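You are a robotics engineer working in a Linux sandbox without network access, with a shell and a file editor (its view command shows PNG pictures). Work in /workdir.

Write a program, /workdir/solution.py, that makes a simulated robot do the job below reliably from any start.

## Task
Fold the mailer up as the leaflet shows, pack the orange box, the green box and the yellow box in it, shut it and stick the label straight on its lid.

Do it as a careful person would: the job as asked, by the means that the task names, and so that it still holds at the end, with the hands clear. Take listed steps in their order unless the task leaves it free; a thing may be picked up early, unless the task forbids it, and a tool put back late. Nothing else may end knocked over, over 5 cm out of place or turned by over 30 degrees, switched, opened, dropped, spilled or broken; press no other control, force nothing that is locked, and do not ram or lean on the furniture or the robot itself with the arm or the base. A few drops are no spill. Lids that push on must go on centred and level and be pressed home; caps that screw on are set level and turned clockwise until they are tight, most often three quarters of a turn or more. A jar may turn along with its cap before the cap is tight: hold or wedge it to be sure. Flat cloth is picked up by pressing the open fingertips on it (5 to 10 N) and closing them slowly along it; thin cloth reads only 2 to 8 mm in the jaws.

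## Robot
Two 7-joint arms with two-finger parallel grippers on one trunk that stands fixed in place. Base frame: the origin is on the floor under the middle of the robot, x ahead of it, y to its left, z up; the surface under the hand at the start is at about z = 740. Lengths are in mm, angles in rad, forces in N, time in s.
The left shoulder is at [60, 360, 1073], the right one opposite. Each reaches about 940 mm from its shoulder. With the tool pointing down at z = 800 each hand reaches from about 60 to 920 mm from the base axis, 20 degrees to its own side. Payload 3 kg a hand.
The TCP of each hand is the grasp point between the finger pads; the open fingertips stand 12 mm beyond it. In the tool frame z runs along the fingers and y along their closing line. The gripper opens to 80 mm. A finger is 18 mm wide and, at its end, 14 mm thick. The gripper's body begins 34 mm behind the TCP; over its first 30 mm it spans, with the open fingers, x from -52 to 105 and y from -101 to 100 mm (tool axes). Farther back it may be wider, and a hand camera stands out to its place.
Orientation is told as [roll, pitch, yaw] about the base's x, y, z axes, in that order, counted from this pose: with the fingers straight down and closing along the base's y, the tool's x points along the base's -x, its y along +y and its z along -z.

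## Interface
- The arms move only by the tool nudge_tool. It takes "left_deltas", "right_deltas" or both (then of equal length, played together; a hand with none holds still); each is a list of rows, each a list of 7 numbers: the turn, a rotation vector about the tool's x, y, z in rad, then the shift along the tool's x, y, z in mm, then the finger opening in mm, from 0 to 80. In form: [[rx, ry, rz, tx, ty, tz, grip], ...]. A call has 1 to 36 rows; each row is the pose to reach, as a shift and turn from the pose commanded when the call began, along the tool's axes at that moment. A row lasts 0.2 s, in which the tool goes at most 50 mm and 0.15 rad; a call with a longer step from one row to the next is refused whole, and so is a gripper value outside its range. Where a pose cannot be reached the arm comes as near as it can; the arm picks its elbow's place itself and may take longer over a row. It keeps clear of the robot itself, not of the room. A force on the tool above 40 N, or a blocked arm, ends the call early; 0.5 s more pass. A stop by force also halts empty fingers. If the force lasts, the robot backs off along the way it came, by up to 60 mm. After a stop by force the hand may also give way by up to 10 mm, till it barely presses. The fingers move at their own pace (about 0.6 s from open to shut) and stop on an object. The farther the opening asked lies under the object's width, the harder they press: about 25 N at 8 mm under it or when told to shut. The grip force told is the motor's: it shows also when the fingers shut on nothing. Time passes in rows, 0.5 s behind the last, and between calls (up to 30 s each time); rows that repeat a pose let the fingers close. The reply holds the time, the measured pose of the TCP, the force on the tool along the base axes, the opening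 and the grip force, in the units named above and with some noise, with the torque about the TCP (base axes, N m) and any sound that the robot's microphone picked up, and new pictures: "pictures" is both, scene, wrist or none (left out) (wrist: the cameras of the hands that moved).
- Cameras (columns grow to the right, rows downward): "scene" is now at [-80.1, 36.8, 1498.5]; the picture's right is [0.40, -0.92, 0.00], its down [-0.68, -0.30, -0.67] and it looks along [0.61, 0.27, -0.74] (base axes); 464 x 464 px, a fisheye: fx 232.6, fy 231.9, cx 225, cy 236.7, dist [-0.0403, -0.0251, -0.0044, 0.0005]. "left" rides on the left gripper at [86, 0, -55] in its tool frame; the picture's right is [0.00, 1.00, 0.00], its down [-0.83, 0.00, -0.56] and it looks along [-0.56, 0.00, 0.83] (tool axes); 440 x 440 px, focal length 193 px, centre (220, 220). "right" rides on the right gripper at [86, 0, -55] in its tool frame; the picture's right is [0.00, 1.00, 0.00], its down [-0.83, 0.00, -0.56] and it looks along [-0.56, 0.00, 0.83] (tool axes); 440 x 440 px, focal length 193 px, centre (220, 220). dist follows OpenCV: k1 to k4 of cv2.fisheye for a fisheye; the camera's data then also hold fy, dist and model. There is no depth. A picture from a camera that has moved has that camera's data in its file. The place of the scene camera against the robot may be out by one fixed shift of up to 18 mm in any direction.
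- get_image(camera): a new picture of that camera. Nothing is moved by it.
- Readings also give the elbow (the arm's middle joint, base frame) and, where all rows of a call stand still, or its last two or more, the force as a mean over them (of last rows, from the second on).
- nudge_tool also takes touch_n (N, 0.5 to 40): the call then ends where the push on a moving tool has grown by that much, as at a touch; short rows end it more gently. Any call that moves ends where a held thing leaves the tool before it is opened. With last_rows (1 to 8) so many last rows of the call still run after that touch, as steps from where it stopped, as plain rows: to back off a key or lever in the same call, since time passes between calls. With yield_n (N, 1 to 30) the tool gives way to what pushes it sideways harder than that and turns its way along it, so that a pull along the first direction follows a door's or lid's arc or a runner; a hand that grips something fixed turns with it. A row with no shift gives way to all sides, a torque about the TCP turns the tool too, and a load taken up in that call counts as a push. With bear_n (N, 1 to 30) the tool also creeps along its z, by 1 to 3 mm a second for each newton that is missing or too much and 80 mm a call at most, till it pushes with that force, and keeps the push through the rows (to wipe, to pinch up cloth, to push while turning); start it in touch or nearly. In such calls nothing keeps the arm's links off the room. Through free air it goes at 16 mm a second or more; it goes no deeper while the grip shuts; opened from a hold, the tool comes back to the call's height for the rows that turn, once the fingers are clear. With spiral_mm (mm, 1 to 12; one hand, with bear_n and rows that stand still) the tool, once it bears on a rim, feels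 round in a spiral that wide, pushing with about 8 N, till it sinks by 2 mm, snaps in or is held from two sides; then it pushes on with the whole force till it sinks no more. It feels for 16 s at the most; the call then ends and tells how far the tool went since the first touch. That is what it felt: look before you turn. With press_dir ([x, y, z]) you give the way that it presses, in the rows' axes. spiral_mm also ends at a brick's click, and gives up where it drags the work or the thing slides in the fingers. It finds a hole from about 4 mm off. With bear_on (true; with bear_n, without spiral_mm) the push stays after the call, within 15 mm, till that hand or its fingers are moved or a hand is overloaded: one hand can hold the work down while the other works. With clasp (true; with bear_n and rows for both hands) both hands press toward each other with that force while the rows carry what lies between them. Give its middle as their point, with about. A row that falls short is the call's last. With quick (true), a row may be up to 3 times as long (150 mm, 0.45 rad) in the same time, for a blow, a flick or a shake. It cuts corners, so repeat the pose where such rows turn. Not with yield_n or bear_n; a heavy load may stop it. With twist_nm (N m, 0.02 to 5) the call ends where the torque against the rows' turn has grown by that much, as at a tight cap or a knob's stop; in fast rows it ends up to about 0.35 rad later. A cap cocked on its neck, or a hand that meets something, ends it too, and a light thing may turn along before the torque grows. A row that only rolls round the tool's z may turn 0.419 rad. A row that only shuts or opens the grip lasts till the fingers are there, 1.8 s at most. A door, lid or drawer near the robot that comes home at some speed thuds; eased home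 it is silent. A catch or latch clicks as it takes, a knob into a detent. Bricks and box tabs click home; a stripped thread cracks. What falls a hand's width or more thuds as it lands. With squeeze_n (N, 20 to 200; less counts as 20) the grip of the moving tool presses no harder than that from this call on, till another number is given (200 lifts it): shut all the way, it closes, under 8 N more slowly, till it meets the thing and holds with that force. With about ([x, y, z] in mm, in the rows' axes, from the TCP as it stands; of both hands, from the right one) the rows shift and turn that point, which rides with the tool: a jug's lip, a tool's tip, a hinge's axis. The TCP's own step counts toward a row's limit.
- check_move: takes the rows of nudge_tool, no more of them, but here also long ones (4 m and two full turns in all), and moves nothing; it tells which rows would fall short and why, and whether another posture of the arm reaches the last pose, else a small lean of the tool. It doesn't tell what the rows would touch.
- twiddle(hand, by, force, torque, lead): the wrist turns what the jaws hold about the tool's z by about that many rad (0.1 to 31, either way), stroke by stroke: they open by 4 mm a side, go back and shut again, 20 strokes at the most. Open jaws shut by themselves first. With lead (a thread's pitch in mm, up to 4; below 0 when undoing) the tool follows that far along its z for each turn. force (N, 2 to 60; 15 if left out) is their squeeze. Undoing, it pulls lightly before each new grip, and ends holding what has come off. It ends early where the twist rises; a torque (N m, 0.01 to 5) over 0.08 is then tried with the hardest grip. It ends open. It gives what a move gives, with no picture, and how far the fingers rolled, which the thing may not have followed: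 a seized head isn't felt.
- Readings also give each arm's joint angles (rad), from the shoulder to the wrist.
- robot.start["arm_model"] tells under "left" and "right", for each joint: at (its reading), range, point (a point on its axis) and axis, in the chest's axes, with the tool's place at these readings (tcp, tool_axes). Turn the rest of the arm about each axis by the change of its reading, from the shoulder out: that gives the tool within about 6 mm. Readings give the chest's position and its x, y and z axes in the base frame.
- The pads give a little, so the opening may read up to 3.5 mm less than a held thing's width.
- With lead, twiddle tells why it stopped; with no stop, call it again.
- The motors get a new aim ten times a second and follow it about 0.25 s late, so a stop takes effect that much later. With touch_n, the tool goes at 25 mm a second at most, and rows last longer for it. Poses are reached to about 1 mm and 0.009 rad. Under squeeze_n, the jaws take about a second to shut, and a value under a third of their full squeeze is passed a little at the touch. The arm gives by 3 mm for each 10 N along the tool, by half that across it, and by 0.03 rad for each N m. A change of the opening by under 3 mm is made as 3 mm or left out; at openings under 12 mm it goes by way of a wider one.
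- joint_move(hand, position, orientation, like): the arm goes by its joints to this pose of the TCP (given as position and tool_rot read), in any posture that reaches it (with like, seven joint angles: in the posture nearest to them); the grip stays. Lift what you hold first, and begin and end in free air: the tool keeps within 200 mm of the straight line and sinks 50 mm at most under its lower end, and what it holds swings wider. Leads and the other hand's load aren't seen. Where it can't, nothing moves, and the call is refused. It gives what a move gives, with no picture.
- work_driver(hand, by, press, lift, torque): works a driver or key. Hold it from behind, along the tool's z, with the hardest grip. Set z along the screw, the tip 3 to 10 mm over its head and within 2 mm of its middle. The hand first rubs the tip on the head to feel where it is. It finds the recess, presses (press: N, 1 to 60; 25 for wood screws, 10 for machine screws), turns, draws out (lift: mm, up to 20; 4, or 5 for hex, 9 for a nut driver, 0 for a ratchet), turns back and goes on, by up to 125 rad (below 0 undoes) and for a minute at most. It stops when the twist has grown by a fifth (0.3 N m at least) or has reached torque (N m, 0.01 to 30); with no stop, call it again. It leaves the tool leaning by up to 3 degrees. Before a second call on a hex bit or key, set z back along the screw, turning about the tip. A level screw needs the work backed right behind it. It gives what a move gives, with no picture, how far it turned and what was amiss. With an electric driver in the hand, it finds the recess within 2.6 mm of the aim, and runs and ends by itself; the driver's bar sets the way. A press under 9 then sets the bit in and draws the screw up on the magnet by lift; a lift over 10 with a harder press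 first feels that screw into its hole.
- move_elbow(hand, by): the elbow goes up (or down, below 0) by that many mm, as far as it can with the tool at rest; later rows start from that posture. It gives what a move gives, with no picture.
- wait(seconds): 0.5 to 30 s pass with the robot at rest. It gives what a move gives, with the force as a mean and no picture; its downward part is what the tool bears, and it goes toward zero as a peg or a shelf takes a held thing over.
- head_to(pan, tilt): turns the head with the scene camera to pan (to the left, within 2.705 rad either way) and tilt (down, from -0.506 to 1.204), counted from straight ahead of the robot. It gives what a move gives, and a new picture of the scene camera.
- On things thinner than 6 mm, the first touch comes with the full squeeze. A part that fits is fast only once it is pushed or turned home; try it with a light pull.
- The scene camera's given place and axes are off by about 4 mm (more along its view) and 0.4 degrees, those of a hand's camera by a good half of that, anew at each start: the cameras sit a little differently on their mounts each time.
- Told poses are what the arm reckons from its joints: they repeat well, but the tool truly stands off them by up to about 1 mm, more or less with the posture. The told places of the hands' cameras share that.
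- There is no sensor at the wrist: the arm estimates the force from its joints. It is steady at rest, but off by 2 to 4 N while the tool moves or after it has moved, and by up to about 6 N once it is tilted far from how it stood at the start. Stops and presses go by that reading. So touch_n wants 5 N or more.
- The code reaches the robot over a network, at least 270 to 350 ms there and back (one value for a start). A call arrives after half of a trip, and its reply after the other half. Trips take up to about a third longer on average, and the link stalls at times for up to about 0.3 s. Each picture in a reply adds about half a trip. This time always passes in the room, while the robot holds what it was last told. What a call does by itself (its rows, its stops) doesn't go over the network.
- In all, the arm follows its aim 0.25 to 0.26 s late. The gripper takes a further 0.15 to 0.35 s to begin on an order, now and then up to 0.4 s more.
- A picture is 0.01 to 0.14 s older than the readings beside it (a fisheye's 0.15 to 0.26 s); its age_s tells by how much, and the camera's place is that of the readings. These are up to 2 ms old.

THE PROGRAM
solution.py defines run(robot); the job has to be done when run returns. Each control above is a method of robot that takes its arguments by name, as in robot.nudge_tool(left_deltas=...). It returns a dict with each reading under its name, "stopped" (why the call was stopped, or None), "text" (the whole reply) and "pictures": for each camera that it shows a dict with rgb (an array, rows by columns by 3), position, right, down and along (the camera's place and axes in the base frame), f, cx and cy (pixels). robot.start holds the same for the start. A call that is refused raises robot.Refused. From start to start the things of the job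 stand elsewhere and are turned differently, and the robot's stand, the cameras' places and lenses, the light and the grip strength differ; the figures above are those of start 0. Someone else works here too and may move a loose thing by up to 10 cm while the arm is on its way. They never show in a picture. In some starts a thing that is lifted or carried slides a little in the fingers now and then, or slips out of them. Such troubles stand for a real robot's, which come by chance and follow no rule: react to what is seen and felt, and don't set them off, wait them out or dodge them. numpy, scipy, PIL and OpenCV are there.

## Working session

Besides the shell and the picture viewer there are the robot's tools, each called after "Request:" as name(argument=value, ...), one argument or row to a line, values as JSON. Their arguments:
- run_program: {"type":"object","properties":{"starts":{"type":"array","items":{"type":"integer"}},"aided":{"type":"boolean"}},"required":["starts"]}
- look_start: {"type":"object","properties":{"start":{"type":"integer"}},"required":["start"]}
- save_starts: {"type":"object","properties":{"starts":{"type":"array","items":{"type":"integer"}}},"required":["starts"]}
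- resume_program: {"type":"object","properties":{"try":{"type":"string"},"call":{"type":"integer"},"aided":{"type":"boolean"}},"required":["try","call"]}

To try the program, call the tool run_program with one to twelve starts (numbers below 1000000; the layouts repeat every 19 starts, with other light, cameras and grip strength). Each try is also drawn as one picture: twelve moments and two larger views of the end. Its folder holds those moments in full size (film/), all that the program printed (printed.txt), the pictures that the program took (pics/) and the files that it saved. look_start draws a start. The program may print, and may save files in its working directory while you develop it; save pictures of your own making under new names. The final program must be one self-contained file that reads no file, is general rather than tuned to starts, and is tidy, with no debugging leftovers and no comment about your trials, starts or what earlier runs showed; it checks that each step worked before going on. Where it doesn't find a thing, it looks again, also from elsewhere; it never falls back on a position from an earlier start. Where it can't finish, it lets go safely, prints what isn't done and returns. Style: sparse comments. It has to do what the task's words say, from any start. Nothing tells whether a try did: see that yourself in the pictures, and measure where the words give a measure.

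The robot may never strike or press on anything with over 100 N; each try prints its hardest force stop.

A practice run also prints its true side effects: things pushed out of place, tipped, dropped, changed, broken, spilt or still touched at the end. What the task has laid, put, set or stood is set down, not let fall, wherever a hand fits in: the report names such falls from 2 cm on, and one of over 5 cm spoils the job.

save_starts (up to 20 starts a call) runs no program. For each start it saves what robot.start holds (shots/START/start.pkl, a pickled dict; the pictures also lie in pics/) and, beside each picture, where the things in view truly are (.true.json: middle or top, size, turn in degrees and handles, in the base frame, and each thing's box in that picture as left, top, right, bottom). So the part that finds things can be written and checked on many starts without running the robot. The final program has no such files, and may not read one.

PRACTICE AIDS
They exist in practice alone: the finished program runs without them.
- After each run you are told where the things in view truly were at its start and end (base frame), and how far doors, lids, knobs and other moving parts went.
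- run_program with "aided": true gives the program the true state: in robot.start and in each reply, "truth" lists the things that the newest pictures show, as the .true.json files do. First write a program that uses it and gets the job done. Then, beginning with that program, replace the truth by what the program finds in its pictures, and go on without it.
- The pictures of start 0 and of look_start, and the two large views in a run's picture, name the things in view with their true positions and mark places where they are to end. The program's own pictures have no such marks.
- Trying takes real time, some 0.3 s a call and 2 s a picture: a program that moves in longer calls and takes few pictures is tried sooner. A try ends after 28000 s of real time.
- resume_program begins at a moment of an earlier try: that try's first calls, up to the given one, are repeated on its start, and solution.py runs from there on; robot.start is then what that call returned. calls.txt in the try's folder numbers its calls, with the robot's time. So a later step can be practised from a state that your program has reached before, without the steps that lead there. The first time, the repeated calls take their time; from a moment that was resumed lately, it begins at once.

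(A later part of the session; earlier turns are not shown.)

Request:
run_program(
  starts=[1,2,3,4],
  aided=true,
)

```text
start 1: the program ran to its end; ended at 1035 s after 292 calls; force stops 0; side effects: none; picture: runs/093_start1/film.png
truly, at the start (base frame, mm): mailer middle [483.0, 99.0, 741.0], turned -61.0 degrees; orange box middle [537.0, -299.0, 756.0], turned -84.0 degrees; mailer inside top [486.0, 101.0, 743.0], turned -61.0 degrees; green box middle [621.0, -295.0, 756.0], turned -91.0 degrees; yellow box middle [705.0, -290.0, 756.0], turned -85.0 degrees; label middle [591.0, 443.0, 815.0], turned -96.0 degrees; mailer back wall middle [568.0, 147.0, 741.0], turned to -0.0 degrees (shut 90.0, open 0.0); mailer left back ear middle [507.0, 254.0, 741.0], turned to 0.0 degrees (shut 90.0, open 0.0); mailer lid middle [652.0, 195.0, 741.0], turned to -0.0 degrees (shut 90.0, open 0.0); mailer left lid wing middle [597.0, 294.0, 741.0], turned to 0.0 degrees (shut 90.0, open 0.0); service kit board middle [622.0, -295.0, 744.0], turned -87.0 degrees; mailer left outer wall middle [417.0, 217.0, 741.0], turned to 0.0 degrees (shut 90.0, open 0.0); mailer right back ear middle [627.0, 40.0, 741.0], turned to 0.0 degrees (shut 90.0, open 0.0); mailer right lid wing middle [708.0, 95.0, 741.0], turned to 0.0 degrees (shut 90.0, open 0.0); mailer left wall top middle [397.0, 252.0, 741.0], turned to 0.0 degrees (shut 90.0, open 0.0); mailer tuck flap middle [733.0, 240.0, 741.0], turned to -0.0 degrees (shut 90.0, open 0.0)
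truly, at the end (base frame, mm): label middle [428.0, 86.0, 814.0], turned -85.0 degrees; service kit board middle [622.0, -295.0, 744.0], turned -87.0 degrees; label feeder middle [617.0, 440.0, 777.0], turned -96.0 degrees; mailer right wall top middle [434.0, -10.0, 815.0], turned to 81.9 degrees (shut 90.0, open 0.0); mailer left wall top middle [415.0, 179.0, 815.0], turned to 87.3 degrees (shut 90.0, open 0.0); mailer right outer wall middle [434.0, -13.0, 778.0], turned to 89.7 degrees (shut 90.0, open 0.0); mailer left outer wall middle [415.0, 183.0, 778.0], turned to 89.6 degrees (shut 90.0, open 0.0); mailer right inner wall middle [433.0, -6.0, 779.0], turned to 97.5 degrees (shut 90.0, open 0.0); mailer left lid wing middle [418.0, 171.0, 785.0], turned to 90.6 degrees (shut 90.0, open 0.0); mailer lid middle [425.0, 85.0, 812.0], turned to 91.5 degrees (shut 90.0, open 0.0); mailer back wall middle [485.0, 90.0, 778.0], turned to 90.7 degrees (shut 90.0, open 0.0); mailer front wall middle [363.0, 79.0, 778.0], turned to 89.4 degrees (shut 90.0, open 0.0)
truly, parts that move: mailer back wall turns from 90 (shut) to 0 (open) degrees: -0 at the start, -0 to 142 on the way, 90.7 at the end; mailer left back ear turns from 90 (shut) to 0 (open) degrees: 0 at the start, -12.6 to 145.7 on the way, 89.6 at the end; mailer lid turns from 90 (shut) to 0 (open) degrees: -0 at the start, -2.5 to 91.5 on the way, 91.5 at the end; mailer left lid wing turns from 90 (shut) to 0 (open) degrees: 0 at the start, -0.8 to 155.2 on the way, 90.6 at the end; mailer left outer wall turns from 90 (shut) to 0 (open) degrees: 0 at the start, -0.5 to 90.4 on the way, 89.6 at the end; mailer right back ear turns from 90 (shut) to 0 (open) degrees: 0 at the start, -12.6 to 149.3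 on the way, 89.6 at the end; mailer right lid wing turns from 90 (shut) to 0 (open) degrees: 0 at the start, -2.7 to 156.8 on the way, 91.6 at the end; mailer left wall top turns from 90 (shut) to 0 (open) degrees: 0 at the start, -1 to 89.8 on the way, 87.3 at the end
done

start 2: the program ran to its end; ended at 1042 s after 298 calls; force stops 0; side effects: none; picture: runs/093_start2/film.png
truly, at the start (base frame, mm): mailer middle [455.0, -37.0, 741.0], turned -91.0 degrees; orange box middle [673.0, -384.0, 756.0], turned 88.0 degrees; mailer inside top [459.0, -37.0, 743.0], turned -91.0 degrees; green box middle [590.0, -376.0, 756.0], turned 81.0 degrees; yellow box middle [506.0, -368.0, 756.0], turned 87.0 degrees; label middle [618.0, 248.0, 815.0], turned -61.0 degrees; mailer right inner wall middle [452.0, -251.0, 741.0], turned to 0.0 degrees (shut 90.0, open 0.0); mailer right wall top middle [453.0, -212.0, 741.0], turned to 0.0 degrees (shut 90.0, open 0.0); mailer right outer wall middle [453.0, -172.0, 741.0], turned to 0.0 degrees (shut 90.0, open 0.0); service kit board middle [589.0, -376.0, 744.0], turned 85.0 degrees; mailer right back ear middle [550.0, -161.0, 741.0], turned to 0.0 degrees (shut 90.0, open 0.0); mailer left front ear middle [360.0, 87.0, 741.0], turned to -0.0 degrees (shut 90.0, open 0.0); mailer left outer wall middle [457.0, 98.0, 741.0], turned to 0.0 degrees (shut 90.0, open 0.0); mailer right front ear middle [357.0, -159.0, 741.0], turned to 0.0 degrees (shut 90.0, open 0.0); mailer front wall middle [357.0, -36.0, 741.0], turned to 0.0 degrees (shut 90.0, open 0.0); mailer left wall top middle [458.0, 138.0, 741.0], turned to 0.0 degrees (shut 90.0, open 0.0)
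truly, at the end (base frame, mm): label middle [508.0, -41.0, 814.0], turned -89.0 degrees; service kit board middle [589.0, -376.0, 744.0], turned 85.0 degrees; label feeder middle [641.0, 260.0, 777.0], turned -61.0 degrees; mailer left wall top middle [505.0, 54.0, 814.0], turned to 91.0 degrees (shut 90.0, open 0.0); mailer right wall top middle [511.0, -136.0, 815.0], turned to 85.8 degrees (shut 90.0, open 0.0); mailer left outer wall middle [505.0, 57.0, 778.0], turned to 89.6 degrees (shut 90.0, open 0.0); mailer right outer wall middle [511.0, -140.0, 778.0], turned to 89.6 degrees (shut 90.0, open 0.0); mailer left lid wing middle [507.0, 46.0, 785.0], turned to 90.8 degrees (shut 90.0, open 0.0); mailer left inner wall middle [505.0, 50.0, 778.0], turned to 88.4 degrees (shut 90.0, open 0.0); mailer right inner wall middle [511.0, -132.0, 779.0], turned to 93.7 degrees (shut 90.0, open 0.0); mailer lid middle [509.0, -41.0, 812.0], turned to 91.5 degrees (shut 90.0, open 0.0); mailer back wall middle [569.0, -39.0, 778.0], turned to 90.7 degrees (shut 90.0, open 0.0); mailer front wall middle [446.0, -43.0, 778.0], turned to 89.4 degrees (shut 90.0, open 0.0)
truly, parts that move: mailer right inner wall turns from 90 (shut) to 0 (open) degrees: 0 at the start, 0 to 137.5 on the way, 93.7 at the end; mailer right wall top turns from 90 (shut) to 0 (open) degrees: 0 at the start, -0.9 to 87 on the way, 85.8 at the end; mailer right outer wall turns from 90 (shut) to 0 (open) degrees: 0 at the start, -4.4 to 90.5 on the way, 89.6 at the end; mailer right back ear turns from 90 (shut) to 0 (open) degrees: 0 at the start, -17.1 to 147.5 on the way, 89.6 at the end; mailer left front ear turns from 90 (shut) to 0 (open) degrees: -0 at the start, -42.8 to 146.9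 on the way, 89.6 at the end; mailer left outer wall turns from 90 (shut) to 0 (open) degrees: 0 at the start, -0.2 to 90.4 on the way, 89.6 at the end; mailer right front ear turns from 90 (shut) to 0 (open) degrees: 0 at the start, -42.8 to 150.1 on the way, 89.5 at the end; mailer front wall turns from 90 (shut) to 0 (open) degrees: 0 at the start, 0 to 152 on the way, 89.4 at the end
done

start 3: the program ran to its end; ended at 1037 s after 296 calls; force stops 4, the hardest at 56 N; side effects: none; picture: runs/093_start3/film.png
truly, at the start (base frame, mm): mailer middle [415.0, 44.0, 741.0], turned -103.0 degrees; orange box middle [535.0, -328.0, 756.0], turned 80.0 degrees; mailer inside top [419.0, 43.0, 743.0], turned -103.0 degrees; green box middle [453.0, -309.0, 756.0], turned 73.0 degrees; yellow box middle [371.0, -290.0, 756.0], turned 79.0 degrees; label middle [548.0, 419.0, 815.0], turned -97.0 degrees; service kit board middle [452.0, -309.0, 744.0], turned 77.0 degrees; mailer right lid wing middle [579.0, -111.0, 741.0], turned to 0.0 degrees (shut 90.0, open 0.0); mailer right inner wall middle [367.0, -165.0, 741.0], turned to 0.0 degrees (shut 90.0, open 0.0); mailer left back ear middle [537.0, 142.0, 741.0], turned to 0.0 degrees (shut 90.0, open 0.0); mailer right back ear middle [482.0, -97.0, 741.0], turned to 0.0 degrees (shut 90.0, open 0.0); mailer left lid wing middle [631.0, 112.0, 741.0], turned to 0.0 degrees (shut 90.0, open 0.0); mailer right wall top middle [376.0, -127.0, 741.0], turned to 0.0 degrees (shut 90.0, open 0.0); mailer left outer wall middle [446.0, 175.0, 741.0], turned to 0.0 degrees (shut 90.0, open 0.0); mailer left wall top middle [455.0, 214.0, 741.0], turned to 0.0 degrees (shut 90.0,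 open 0.0); mailer back wall middle [511.0, 22.0, 741.0], turned to -0.0 degrees (shut 90.0, open 0.0)
truly, at the end (base frame, mm): label middle [548.0, 419.0, 815.0], turned -97.0 degrees; mailer right wall top middle [513.0, -85.0, 815.0], turned to 77.0 degrees (shut 90.0, open 0.0); mailer left wall top middle [489.0, 104.0, 815.0], turned to 89.7 degrees (shut 90.0, open 0.0); mailer right outer wall middle [513.0, -89.0, 778.0], turned to 89.8 degrees (shut 90.0, open 0.0); mailer left lid wing middle [492.0, 95.0, 785.0], turned to 91.0 degrees (shut 90.0, open 0.0); mailer left outer wall middle [489.0, 107.0, 778.0], turned to 89.6 degrees (shut 90.0, open 0.0); mailer right inner wall middle [512.0, -82.0, 780.0], turned to 102.3 degrees (shut 90.0, open 0.0); mailer left inner wall middle [490.0, 100.0, 779.0], turned to 89.7 degrees (shut 90.0, open 0.0); mailer lid middle [502.0, 9.0, 812.0], turned to 91.5 degrees (shut 90.0, open 0.0); service kit board middle [452.0, -308.0, 744.0], turned 77.0 degrees; mailer back wall middle [561.0, 17.0, 778.0], turned to 90.7 degrees (shut 90.0, open 0.0); mailer front wall middle [439.0, 1.0, 778.0], turned to 89.4 degrees (shut 90.0, open 0.0); label feeder middle [574.0, 416.0, 777.0], turned -97.0 degrees
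truly, parts that move: mailer right lid wing turns from 90 (shut) to 0 (open) degrees: 0 at the start, -3.3 to 155.8 on the way, 91 at the end; mailer right inner wall turns from 90 (shut) to 0 (open) degrees: 0 at the start, 0 to 132.5 on the way, 102.3 at the end; mailer left back ear turns from 90 (shut) to 0 (open) degrees: 0 at the start, -12.6 to 144.4 on the way, 89.6 at the end; mailer right back ear turns from 90 (shut) to 0 (open) degrees: 0 at the start, -12.6 to 149.2 on the way, 89.6 at the end; mailer left lid wing turns from 90 (shut) to 0 (open) degrees: 0 at the start, -0.6 to 156.2 on the way, 91 at the end; mailer right wall top turns from 90 (shut) to 0 (open) degrees: 0 at the start, -1 to 79.9 on the way, 77 at the end; mailer left outer wall turns from 90 (shut) to 0 (open) degrees: 0 at the start, -1 to 90.4 on the way, 89.6 at the end; mailer left wall top turns from 90 (shut) to 0 (open) degrees: 0 at the start, -0.9 to 94 on the way, 89.7 at the end
Stopped in 17 shut the lid: stopped in row 5 (left hand): the force on the tool passed its limit at 46 N (the readings are from after the stop); the commanded pose is now the measured one

start 4: the program ran to its end; ended at 1057 s after 291 calls; force stops 0; side effects: none; picture: runs/093_start4/film.png
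truly, at the start (base frame, mm): mailer middle [518.0, 72.0, 741.0], turned -101.0 degrees; orange box middle [513.0, -297.0, 756.0], turned -102.0 degrees; mailer inside top [522.0, 71.0, 743.0], turned -101.0 degrees; green box middle [594.0, -318.0, 756.0], turned -109.0 degrees; yellow box middle [676.0, -340.0, 756.0], turned -103.0 degrees; label middle [610.0, 390.0, 815.0], turned -115.0 degrees; service kit board middle [595.0, -319.0, 744.0], turned -105.0 degrees; mailer left outer wall middle [545.0, 204.0, 741.0], turned to 0.0 degrees (shut 90.0, open 0.0); mailer left front ear middle [448.0, 211.0, 741.0], turned to -0.0 degrees (shut 90.0, open 0.0); mailer left wall top middle [553.0, 243.0, 741.0], turned to 0.0 degrees (shut 90.0, open 0.0); mailer right inner wall middle [476.0, -138.0, 741.0], turned to 0.0 degrees (shut 90.0, open 0.0); mailer left inner wall middle [561.0, 282.0, 741.0], turned to 0.0 degrees (shut 90.0, open 0.0); mailer right back ear middle [588.0, -68.0, 741.0], turned to 0.0 degrees (shut 90.0, open 0.0); mailer right lid wing middle [686.0, -79.0, 741.0], turned to 0.0 degrees (shut 90.0, open 0.0); mailer right wall top middle [483.0, -100.0, 741.0], turned to 0.0 degrees (shut 90.0, open 0.0); mailer left back ear middle [637.0, 173.0, 741.0], turned to 0.0 degrees (shut 90.0, open 0.0)
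truly, at the end (base frame, mm): mailer middle [429.0, 202.0, 741.0], turned -79.0 degrees; label middle [431.0, 201.0, 814.0], turned -78.0 degrees; mailer right wall top middle [447.0, 108.0, 815.0], turned to 81.8 degrees (shut 90.0, open 0.0); mailer lid middle [429.0, 202.0, 812.0], turned to 91.3 degrees (shut 90.0, open 0.0); mailer back wall middle [489.0, 213.0, 778.0], turned to 90.9 degrees (shut 90.0, open 0.0); mailer right back ear middle [480.0, 115.0, 776.0], turned to 89.6 degrees (shut 90.0, open 0.0); mailer right lid wing middle [447.0, 116.0, 785.0], turned to 89.2 degrees (shut 90.0, open 0.0); mailer right inner wall middle [446.0, 112.0, 780.0], turned to 97.6 degrees (shut 90.0, open 0.0); mailer right outer wall middle [448.0, 105.0, 778.0], turned to 89.7 degrees (shut 90.0, open 0.0); mailer left wall top middle [411.0, 295.0, 814.0], turned to 92.6 degrees (shut 90.0, open 0.0); mailer front wall middle [368.0, 190.0, 778.0], turned to 89.4 degrees (shut 90.0, open 0.0); mailer left inner wall middle [411.0, 291.0, 778.0], turned to 86.9 degrees (shut 90.0, open 0.0); mailer left outer wall middle [410.0, 298.0, 778.0], turned to 89.6 degrees (shut 90.0, open 0.0); label feeder middle [634.0, 379.0, 777.0], turned -115.0 degrees
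truly, parts that move: mailer left outer wall turns from 90 (shut) to 0 (open) degrees: 0 at the start, -0.6 to 90.4 on the way, 89.6 at the end; mailer left front ear turns from 90 (shut) to 0 (open) degrees: -0 at the start, -47.1 to 154.7 on the way, 89.6 at the end; mailer left wall top turns from 90 (shut) to 0 (open) degrees: 0 at the start, -1 to 94.9 on the way, 92.6 at the end; mailer right inner wall turns from 90 (shut) to 0 (open) degrees: 0 at the start, 0 to 137.4 on the way, 97.6 at the end; mailer left inner wall turns from 90 (shut) to 0 (open) degrees: 0 at the start, 0 to 129.1 on the way, 86.9 at the end; mailer right back ear turns from 90 (shut) to 0 (open) degrees: 0 at the start, -13 to 147.7 on the way, 89.6 at the end; mailer right lid wing turns from 90 (shut) to 0 (open) degrees: 0 at the start, -2.7 to 153.8 on the way, 89.2 at the end; mailer right wall top turns from 90 (shut) to 0 (open) degrees: 0 at the start, -1.1 to 82.5 on the way, 81.8 at the end
Stopped in 19 stick the label on: a pose is out of reach
```

```bash
cd /workdir; awk '/^== 17/{f=1} f' runs/093_start3/log.txt | cut -c1-230 | head -24; echo; awk '/^== 19/{f=1} f' runs/093_start4/log.txt | cut -c1-300; for s in 1 2 3 4; do echo == $s; grep -E "WITHDRAW|STOP|reach|ROOM" runs/093_start$s/log.txt | awk '!/ROOM/ || $(NF-3)<8' | cut -c1-200; done; grep -E "reach" runs/092_start12/log.txt | cut -c1-400 | head -2
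```

```text
== 17 shut the lid call 271
   ROOM lid now 30 best (505.1,0.0,0.0) 30
272 t=953 shut_lid:1254  l[4] e=0.7,0.6,0.7 w=59.9 
273 t=960 press:719  r[29] e=0.6,0.4,1.0 w=0.0 rF=-2,1,-5 
274 t=962 press:720  r[8] e=0.5,0.5,5.9 w=0.0 rF=-1,1,12 
275 t=963 press:722  r[2] e=0.5,0.7,8.4 w=0.0 rF=-3,0,20 
276 t=966 shut_lid:1256  l[7] e=0.1,0.3,0.9 w=59.9 rF=-3,0,20 
277 t=971 shut_lid:1257  l[21] e=0.9,0.7,0.8 w=46.3 rF=-2,-0,20 
278 t=976 shut_lid:1258  l[19] e=0.3,0.2,2.2 w=67.9 g=3 lF=-2,2,4 rF=-0,-1,20 
279 t=978 shut_lid:1259  l[7] e=-0.2,-0.4,4.8 w=78.5 lF=-3,1,11 rF=0,-2,20 
280 t=983 shut_lid:1260  l[21] e=0.6,-0.2,0.6 w=78.5 rF=-0,-2,19 
281 t=987 shut_lid:1261  l[13] e=0.3,0.4,1.1 w=78.3 rF=0,-2,19 
282 t=990 shut_lid:1262  l[10] e=0.5,-0.1,0.2 w=78.1 rF=0,-1,18 
283 t=992 let_go:741  r[5] e=-1.1,0.5,0.1 w=0.0 rF=0,3,-8 
284 t=998 overview:776  l[28] e=1.1,-0.5,0.7 w=78.1 r[28] e=1.4,-0.2,-0.2 w=79.9 
   SEEN (490.2,8.9,8.3) true None tilt None ov=0.96 F=91/89 B=91/91 lid=115/91 tuck=79/? lFE=85/? lBE=85/? lW=92/91 lO=90/90 lT=62/90 lI=105/90 rFE=86/? rBE=86/? rW=92/91 rO=92/90 rT=61/77 rI=105/102 cpu 0.9
   ROOM lid now 26 best (505.1,0.0,0.0) 30
285 t=1003 drag:877  l[9] e=-1.4,-0.2,0.9 w=35.6 r[9] e=-0.7,0.3,-0.2 w=79.9 
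286 t=1005 drag:878  l[10] e=3.3,-2.5,23.6 w=35.8 STOP stopped in row 6 (left hand): the force on the tool passed its limit at 51 N (the readings
   WITHDRAW stopped in row 6 (left hand): the force on the tool passed i attempt:1325 make_room:866 drag:878 go:697 both:694 move:559
287 t=1010 withdraw:760  l[13] e=-0.2,-0.3,-0.6 w=49.7 
288 t=1012 overview:776  l[7] e=-0.5,0.9,0.2 w=79.7 r[7] e=-1.2,-0.3,0.4 w=79.9 
   SEEN (493.5,8.6,8.3) true None tilt None ov=0.96 F=90/89 B=91/91 lid=86/92 tuck=82/88 lFE=85/? lBE=85/? lW=92/91 lO=91/90 lT=62/90 lI=105/90 rFE=86/? rBE=86/? rW=92/? rO=92/90 rT=60/77 rI=105/102 cpu 0.7
   ROOM lid now 27 best (505.1,0.0,0.0) 30

== 19 stick the label on call 278
279 t=1021 stick_label:1292  l[23] e=-0.6,0.4,0.4 w=0.3 
280 t=1024 stick_label:1293  l[10] e=0.9,0.4,0.1 w=0.3 
281 t=1028 stick_label:1294  l[13] e=1.0,-0.3,0.1 w=0.3 
282 t=1030 stick_label:1295  l[5] e=0.6,0.0,0.4 w=0.3 
283 t=1032 stick_label:1296  r[6] e=0.2,-0.3,0.4 w=0.0 
284 t=1035 press:719  r[8] e=-0.1,-0.8,1.1 w=0.0 
285 t=1037 press:720  r[5] e=0.2,-0.3,1.7 w=0.0 rF=-4,-0,1 
286 t=1038 press:722  r[1] e=0.4,-0.2,2.3 w=0.0 
287 t=1040 stick_label:1298  l[5] e=0.5,-0.5,-0.5 w=11.8 rF=-4,0,3 
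288 t=1045 stick_label:1299  l[21] e=0.5,-0.4,0.1 w=11.8 rF=-4,0,3 
289 t=1049 stick_label:1300  l[23] e=-92.0,-247.1,-44.2 w=79.8 lq=1.3,-1.1,-0.8,3.0,-1.3,1.5,0.2  left hand out of reach, approached as far as the arm can: row 12 (row 12: the arm would meet the robot's body; short by 7.0 mm and 0.017 rad)
   WITHDRAW a pose is out of reach run:1493 stick_label:1300 fly:701 both:694 move:559
290 t=1052 withdraw:760  l[13] e=-0.7,-0.4,0.3 w=79.8 lq=1.4,-1.1,-0.5,2.9,-1.0,1.7,0.2 
291 t=1057 withdraw:760  r[13] e=-0.8,1.1,-1.7 w=0.0 rF=-4,-1,0 
FAILED stick the label on a pose is out of reach
== 1
   ROOM back now 7 best (435.6,80.0,0.0) 13
205 t=725 pack:1198  r[22] e=235.0,-354.7,58.9 w=25.0 STOP stopped in row 3 (right hand): the held thing left the tool; the commanded pose is now the heard: thud
   WITHDRAW stopped in row 3 (right hand): the held thing left the tool; attempt:1326 <lambda>:1357 pack:1198 go:697 both:694 move:559
== 2
   ROOM wing now -38 best (516.2,-45.0,0.0) -1
   ROOM wing now -1 best (516.2,-45.0,0.0) -1
   ROOM back now -20 best (436.2,5.0,0.0) 13
   ROOM left ears now -37 best (426.2,165.0,0.0) 10
138 t=485 roll_wall:1100  l[3] e=0.1,-1.5,0.2 w=23.0 g=3 STOP stopped in row 3 (left hand): the held thing left the tool; the commanded pose is now the 
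   ROOM pack now -30 best (506.2,-45.0,0.0) 30
== 3
   ROOM wing now 4 best (455.1,90.0,0.0) 18
   ROOM left ears now -20 best (425.1,40.0,0.0) 10
131 t=471 roll_wall:1100  l[3] e=-0.8,0.1,-0.4 w=24.8 STOP stopped in row 3 (left hand): the held thing left the tool; the commanded pose is now the 
132 t=472 roll_wall:1100  r[6] e=2.0,-1.8,10.2 w=79.9 STOP stopped in row 1 (left hand): the held thing left the tool; the commanded pose is now the 
   ROOM right wall now 1 best (505.1,60.0,0.0) 30
181 t=640 roll_wall:1100  r[3] e=-0.0,-2.5,0.1 w=23.8 STOP stopped in row 3 (right hand): the held thing left the tool; the commanded pose is now the
219 t=752 pack:1198  r[19] e=1.3,1.4,19.5 w=34.9 g=43 STOP stopped in row 19 (right hand): the force on the tool passed its limit at 40 N (the readin
   WITHDRAW stopped in row 19 (right hand): the force on the tool passed attempt:1326 <lambda>:1357 pack:1198 go:697 both:694 move:559
   ROOM lid now -46 best (505.1,0.0,0.0) 30
286 t=1005 drag:878  l[10] e=3.3,-2.5,23.6 w=35.8 STOP stopped in row 6 (left hand): the force on the tool passed its limit at 51 N (the readings
   WITHDRAW stopped in row 6 (left hand): the force on the tool passed i attempt:1325 make_room:866 drag:878 go:697 both:694 move:559
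290 t=1018 drag:878  l[9] e=1.3,-0.5,23.8 w=36.0 STOP stopped in row 5 (left hand): the force on the tool passed its limit at 56 N (the readings
   WITHDRAW stopped in row 5 (left hand): the force on the tool passed i attempt:1325 make_room:866 drag:878 go:697 both:694 move:559
294 t=1031 drag:878  l[9] e=1.7,-1.6,23.9 w=36.4 STOP stopped in row 5 (left hand): the force on the tool passed its limit at 46 N (the readings
   WITHDRAW stopped in row 5 (left hand): the force on the tool passed i attempt:1325 make_room:866 drag:878 go:697 both:694 move:559
   WITHDRAW stopped in row 5 (left hand): the force on the tool passed i run:1493 <lambda>:1344 attempt:1334 attempt:1325 make_room:866 drag:878 go:697 both:694 move:559
== 4
   ROOM right ears now -30 best (455.8,85.0,0.0) 15
   ROOM left ears now -33 best (425.8,40.0,0.0) 10
123 t=452 crease_wall:1079  l[14] e=-0.1,5.3,0.4 w=2.8 g=29 rF=-4,-6,28  left hand out of reach, approached as far as the arm can: row 14 (row 14: the arm would meet the other arm; short by 5.0 mm and
   WITHDRAW a pose is out of reach attempt:1326 <lambda>:1370 fold_wall:1049 crease_wall:1079 go:697 both:694 move:559
124 t=454 withdraw:760  l[13] e=-0.7,50.8,-73.2 w=16.8 rF=-4,-6,29  left hand out of reach, approached as far as the arm can: row 5 (row 5: the arm would meet the other arm; short by 12.0 mm and 0.0 r
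   ROOM left wall now -1 best (445.8,195.0,0.0) 15
146 t=531 latch_wall:1108  l[7] e=0.7,-1.7,-0.5 w=11.2 g=29 STOP stopped in row 2 (left hand): the held thing left the tool; the commanded pose is now the 
289 t=1049 stick_label:1300  l[23] e=-92.0,-247.1,-44.2 w=79.8 lq=1.3,-1.1,-0.8,3.0,-1.3,1.5,0.2  left hand out of reach, approached as far as the arm can: row 12 (row 12: the arm would meet the robot
   WITHDRAW a pose is out of reach run:1493 stick_label:1300 fly:701 both:694 move:559
FAILED stick the label on a pose is out of reach
141 t=498 crease_wall:1078  l[14] e=0.4,13.6,-1.0 w=2.3 g=32 rF=-2,-4,24  left hand out of reach, approached as far as the arm can: row 13 (row 13: the arm would meet the other arm; short by 6.0 mm and 0.07 rad)
   WITHDRAW a pose is out of reach attempt:1325 <lambda>:1369 fold_wall:1048 crease_wall:1078 go:697 both:694 move:559
```

```bash
cd /workdir && awk '/^== 11/{f=1} /^== 14/{f=0} f' runs/093_start3/log.txt | grep -v "SEEN\|ROOM\|overview\|box_view" | cut -c1-200; echo; awk '/^== 11/{f=1} /^== 14/{f=0} f' runs/093_start1/log.txt | grep  "BOX\|PACKED\|STOP\|==" | cut -c1-150 | head -24; cat src/c_find.py
```

```text
== 11 pack the orange box call 190
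191 t=669 pick:1172  l[4] e=-0.1,0.7,-1.0 w=79.9 
   BOX orange (534.5,-328.4,78.3) true ([535.0, -328.0, 756.0], 80.0, 0)
   BOX green (452.2,-309.4,72.6) true ([453.0, -309.0, 756.0], 73.0, 0)
   BOX yellow (370.2,-290.2,78.8) true ([371.0, -290.0, 756.0], 79.0, 0)
   BOX orange (533.6,-328.7,79.7) true ([535.0, -328.0, 756.0], 80.0, 0)
   BOX orange (533.8,-328.7,79.8) true ([535.0, -328.0, 756.0], 80.0, 0)
195 t=680 pick:1182  r[12] e=0.1,0.2,0.4 w=45.4 g=43 
196 t=682 pack:1197  r[4] e=0.1,-0.3,0.3 w=45.4 g=43 
197 t=686 pack:1198  r[18] e=-1.5,0.3,-0.6 w=45.4 g=43 
198 t=688 pack:1199  r[7] e=-1.1,0.0,-0.1 w=45.4 g=42 
199 t=692 pack:1205  r[12] e=-1.3,0.2,-0.1 w=53.3 
   PACKED orange True (array([  6., -47.,  11.]), -4.0, 0)
== 12 pack the green box call 200
201 t=699 pick:1172  l[4] e=0.6,-0.0,0.4 w=79.9 
   BOX green (452.2,-309.5,73.0) true ([453.0, -309.0, 756.0], 73.0, 0)
   BOX yellow (370.3,-289.4,78.5) true ([371.0, -290.0, 756.0], 79.0, 0)
   BOX green (452.1,-309.3,72.7) true ([453.0, -309.0, 756.0], 73.0, 0)
   BOX green (452.2,-309.3,72.6) true ([453.0, -309.0, 756.0], 73.0, 0)
205 t=710 pick:1182  r[13] e=-0.3,-0.4,-0.3 w=41.0 g=42 
206 t=712 pack:1197  r[4] e=-0.3,-0.1,0.2 w=41.0 g=42 
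207 t=717 pack:1198  r[19] e=1.0,0.2,0.2 w=41.0 g=43 
208 t=719 pack:1199  r[7] e=1.8,-1.1,0.3 w=41.0 g=42 
209 t=723 pack:1205  r[14] e=0.6,-0.6,0.0 w=49.0 
212 t=732 unwind:572  rq=0.3,-0.1,-0.2,2.4,0.2,0.9,-1.7 
   PACKED green True (array([ 5., 48., 11.]), 2.0, 0)
== 13 pack the yellow box call 212
213 t=735 pick:1172  l[4] e=0.3,1.2,-0.5 w=79.9 
   BOX yellow (370.2,-290.3,79.1) true ([371.0, -290.0, 756.0], 79.0, 0)
   BOX yellow (370.4,-290.1,78.7) true ([371.0, -290.0, 756.0], 79.0, 0)
   BOX yellow (370.4,-290.5,78.6) true ([371.0, -290.0, 756.0], 79.0, 0)
217 t=745 pick:1182  r[12] e=-0.1,-0.2,-0.2 w=35.3 g=43 
218 t=747 pack:1197  r[4] e=0.1,-0.5,0.1 w=34.9 g=43 rq=0.6,-0.3,-0.5,3.0,0.8,0.4,-2.0 
219 t=752 pack:1198  r[19] e=1.3,1.4,19.5 w=34.9 g=43 STOP stopped in row 19 (right hand): the force on the tool passed its limit at 40 N (the readin
220 t=753 pack:1202  r[1] e=-0.3,0.1,-0.4 w=34.9 g=44 
221 t=758 pack:1203  r[20] e=0.5,-1.2,3.7 w=34.9 g=43 rF=-1,-3,7 
   WITHDRAW stopped in row 19 (right hand): the force on the tool passed attempt:1326 <lambda>:1357 pack:1198 go:697 both:694 move:559
222 t=762 withdraw:760  r[13] e=-0.5,0.9,-1.8 w=49.0 rq=0.3,-0.2,-0.3,3.0,0.8,0.4,-2.1 
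   PACKED yellow False (array([-150., -463.,   16.]), 78.0, 0)
224 t=769 pick:1172  l[7] e=-0.8,0.6,-0.6 w=79.9 
   BOX yellow (370.9,-287.7,78.6) true ([372.0, -287.0, 756.0], 79.0, 0)
   BOX yellow (371.1,-287.7,78.9) true ([372.0, -287.0, 756.0], 79.0, 0)
   BOX yellow (371.1,-288.1,78.7) true ([372.0, -287.0, 756.0], 79.0, 0)
228 t=780 pick:1182  r[12] e=-0.5,0.5,0.5 w=35.1 g=43 
229 t=782 pack:1197  r[4] e=-0.9,-0.1,0.7 w=35.1 g=43 rq=0.4,-0.2,-0.3,3.0,0.9,0.4,-2.1 
230 t=787 pack:1198  r[20] e=-1.3,0.2,0.8 w=34.9 g=42 
231 t=789 pack:1199  r[7] e=-1.5,0.1,0.7 w=34.9 g=43 
232 t=793 pack:1205  r[13] e=-0.8,-0.1,0.5 w=43.0 
   PACKED yellow True (array([-4.,  2., 11.]), 1.0, 0)

== 11 pack the orange box call 174
   BOX orange (536.7,-299.4,95.4) true ([537.0, -299.0, 756.0], -84.0, 0)
   BOX green (620.9,-294.7,88.8) true ([621.0, -295.0, 756.0], -91.0, 0)
   BOX yellow (705.5,-290.3,94.7) true ([705.0, -290.0, 756.0], -85.0, 0)
   BOX orange (537.0,-298.5,96.0) true ([537.0, -299.0, 756.0], -84.0, 0)
   BOX orange (536.9,-298.4,96.4) true ([537.0, -299.0, 756.0], -84.0, 0)
   PACKED orange True (array([  6., -47.,  11.]), 177.0, 0)
== 12 pack the green box call 186
   BOX green (620.9,-294.9,89.3) true ([621.0, -295.0, 756.0], -91.0, 0)
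   BOX yellow (705.5,-290.2,94.7) true ([705.0, -290.0, 756.0], -85.0, 0)
   BOX green (620.8,-294.0,89.1) true ([621.0, -295.0, 756.0], -91.0, 0)
   BOX green (620.9,-293.5,89.1) true ([621.0, -295.0, 756.0], -91.0, 0)
   PACKED green True (array([ 3., 52., 11.]), -177.0, 0)
== 13 pack the yellow box call 198
   BOX yellow (705.4,-290.3,95.1) true ([705.0, -290.0, 756.0], -85.0, 0)
   BOX yellow (704.5,-290.3,94.9) true ([705.0, -290.0, 756.0], -85.0, 0)
   BOX yellow (704.7,-290.5,95.1) true ([705.0, -290.0, 756.0], -85.0, 0)
205 t=725 pack:1198  r[22] e=235.0,-354.7,58.9 w=25.0 STOP stopped in row 3 (right hand): the held thing left the tool; the commanded pose is now the 
   PACKED yellow False (array([ 253., -363.,   16.]), -90.0, 0)
   BOX yellow (687.6,-281.7,90.1) true ([687.0, -282.0, 756.0], -90.0, 0)
   BOX yellow (687.2,-282.3,90.4) true ([687.0, -282.0, 756.0], -90.0, 0)
   BOX yellow (687.2,-281.3,90.4) true ([687.0, -282.0, 756.0], -90.0, 0)
   PACKED yellow True (array([-3.,  0., 11.]), 180.0, 0)


# ---- Finding things ----

BOXES = {'orange': (78, 46), 'green': (64, 42), 'yellow': (56, 36)}
BOARD = block((-65, 65), (-140, 140), (0, 8))
LABEL = block((-57, 57), (-38, 38), [0])


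def best_angle(views, state, crease):
    """The angle of one crease that explains the brown best; the present one unless another is clearly better."""
    weights = [(2 * view.maps['brown'] - 1) * view.clear for view in views]

    def score(angle):
        bodies = mailer_bodies({**state, crease: angle})
        return sum((view.cover(bodies) * weight).sum() for view, weight in zip(views, weights))

    other = max(range(-30, 125, 6), key=lambda angle: score(angle) - 0.5 * abs(angle - state[crease]))
    return float(other) if score(other) > score(state[crease]) + 60 else state[crease]


def find_mailer(views, state, moved=(), span=None):
    """The mailer near a guess, with the creases that may have moved; with a span it is sought that far off."""
    state = dict(state)
    if span:
        points = local(surface(mailer_bodies(state)), state) * (0.96, 0.96, 1)
        points[:, 2] = np.round(points[:, 2] / 25) * 25
        yaws = state['yaw'] + np.arange(-60, 61, 5)
        state.update(match(views, [('brown', 1, points)], (state['x'], state['y']), span, yaws, 8)[0])
    doubts = {'x': 20, 'y': 20, 'yaw': 5}
    doubts.update({name: 8 if name in moved else 2 for name in PANELS if name in moved or state.get(name)})
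    state = fit(views, 'warm', mailer_bodies, state, doubts, (12, 8, 5))
    for _ in range(3):
        before = dict(state)
        for crease in moved:
            state[crease] = best_angle(views, state, crease)
        settled = state == before
        state = fit(views, 'warm', mailer_bodies, state, doubts, (5, 3, 2, 2))
        if settled:
            break
    # Boxes and label are not brown.
    contents = block((-58, 58), (-45, 45), [77]) if state['lid'] > 60 else block((-58, 58), (-90, 90), (3, 20))
    return state if overlap(views, 'brown', mailer_bodies(state), place(contents, state)) > 0.9 else None


def find_table(views, mailer):
    """A frame on the table's near edge, at y = 0."""
    xs, ys = np.arange(mailer['x'] - 350, mailer['x'], 1.0), np.arange(-400.0, 401, 8)
    grid = block(xs, ys, [TABLE]).reshape(len(xs), len(ys), 3)
    # The head sees roughly where the top begins; only the hands see its edge without the face below it.
    top = from_above([view for view in views if view.camera.name == 'scene'], 'light', grid + (10, 0, 0)) > -0.35
    rise = 0
    for view in views:
        if view.camera.name != 'scene':
            pixels = view.project(grid)
            light, clear = sample(view.maps['light'], pixels), sample(view.clear * (1 - view.maps['brown']), pixels)
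            rise = rise + np.clip(light[6:] - light[:-6], 0, 0.3) * (clear[6:] * clear[:-6] > 0.99) * top[6:]
    best = None, 0.05 * len(ys)
    for yaw in np.arange(-8, 8.1, 0.5):
        votes = sum(np.roll(column, round(y * sin(yaw))) for column, y in zip(rise.T, ys))
        votes = np.convolve(votes, np.ones(5) / 5, 'same')
        if votes.max() > best[1]:
            best = dict(x=xs[votes.argmax() + 3], y=0.0, z=TABLE, yaw=yaw), votes.max()
    return best[0]


def seek(views, pattern, table, yaws, cell):
    """Matches a pattern anywhere on the table."""
    return match(views, pattern, (table['x'] + 260, 0), (230, 640), yaws, cell)


def find_board(views, table):
    pose, score = seek(views, [('blue', 1, ring(52, 128, 8)), ('blue', -1, ring(80, 155, 8))], table, range(0, 180, 6), 8)
    if score > 0.3:
        return fit(views, 'blue', lambda state: [place(BOARD, state)], pose, dict(x=10, y=10, yaw=4))


def find_feeder(views, table):
    """The label's frame on the feeder, x away from its free end."""
    body = np.vstack([patch(-25, 78, y, y + 6, 72) for y in (-53, 47)] + [patch(66, 78, -45, 45, 72)])
    pattern = [('dark', 1, body), ('dark', 0.5, patch(-20, 70, -45, 45, 20)), ('dark', -1, patch(-20, 48, -28, 28, 75)),
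               ('dark', -0.3, ring(100, 100, 75))]
    pose, score = seek(views, pattern, table, range(-60, 61, 6), 6)
    if score > 0.5:
        return dict(pose, z=TABLE + 75.5)


def label_map(view):
    view.maps['label'] = 2.5 * np.clip(cv2.morphologyEx(view.maps['light'], cv2.MORPH_CLOSE, np.ones((9, 9))), -0.3, 0.5)


def find_label(views, guess):
    for view in views:
        label_map(view)
    pose = fit(views, 'label', lambda state: [place(LABEL, state)], guess, dict(x=15, y=15, yaw=8), (14, 10, 6, 3, 2, 2))
    seen = sum(len(edges(view, 'label', [place(LABEL, pose)], 1.5)[0]) for view in views)
    if seen > 0.5 * sum(len(contour(view, [place(LABEL, pose)])[0]) for view in views):
        return pose


def box_body(name, pose):
    length, width = BOXES[name]
    return place(block((-length / 2, length / 2), (-width / 2, width / 2), (0, 16)), pose)


def vivid(view, name):
    """A box's colour where it is too bright to be card in shadow."""
    return view.maps[name] * (view.rgb.max(2) > 0.4 * view.camera.grey)


def find_box(view, name, guess, board, span=(140, 140)):
    """A box in a close view, within a span of a guess."""
    length, width = BOXES[name]
    first, last = COLOURS[name][:2]
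    tint = view.tinted(first - 8, last + 8, 0.2, 9)
    near = view.cover([place(block((-span[0], span[0]), (-span[1], span[1]), (0, 24)), guess)]) * view.clear
    count, parts = cv2.connectedComponents(np.uint8(cv2.dilate(tint * near, np.ones((3, 3)))))
    sizes = np.bincount(parts.ravel(), (vivid(view, name) * near).ravel(), count)
    pattern = [('box', 1, patch(-length / 2, length / 2, -width / 2, width / 2, 16, 3))]
    for part in np.argsort(-sizes)[:min(3, (sizes > 40).sum())]:
        view.maps['box'] = np.zeros_like(tint)
        paint(view.maps['box'], np.argwhere((parts == part) & (tint > 0))[:, ::-1] + 0.5, 1)
        pose = match([view], pattern, (guess['x'], guess['y']), [max(span)] * 2, range(0, 180, 6), 3)[0]
        if (abs(local((pose['x'], pose['y'], 0), board)[:2]) < (65, 140)).all():
            pose['z'] += 8
        pose = fit([view], 'box', lambda state: [box_body(name, state)], pose, dict(x=10, y=10, yaw=10), (10, 8, 5, 3, 2))
        if overlap([view], 'box', [box_body(name, pose)]) > 0.55:
            return pose


def packed(views, name, mailer):
    inside = place(block((-58, 58), (-90, 90), (3, 20)), mailer)
    return sum((vivid(view, name) * view.cover([inside]) * view.clear).sum() for view in views) > 20
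```

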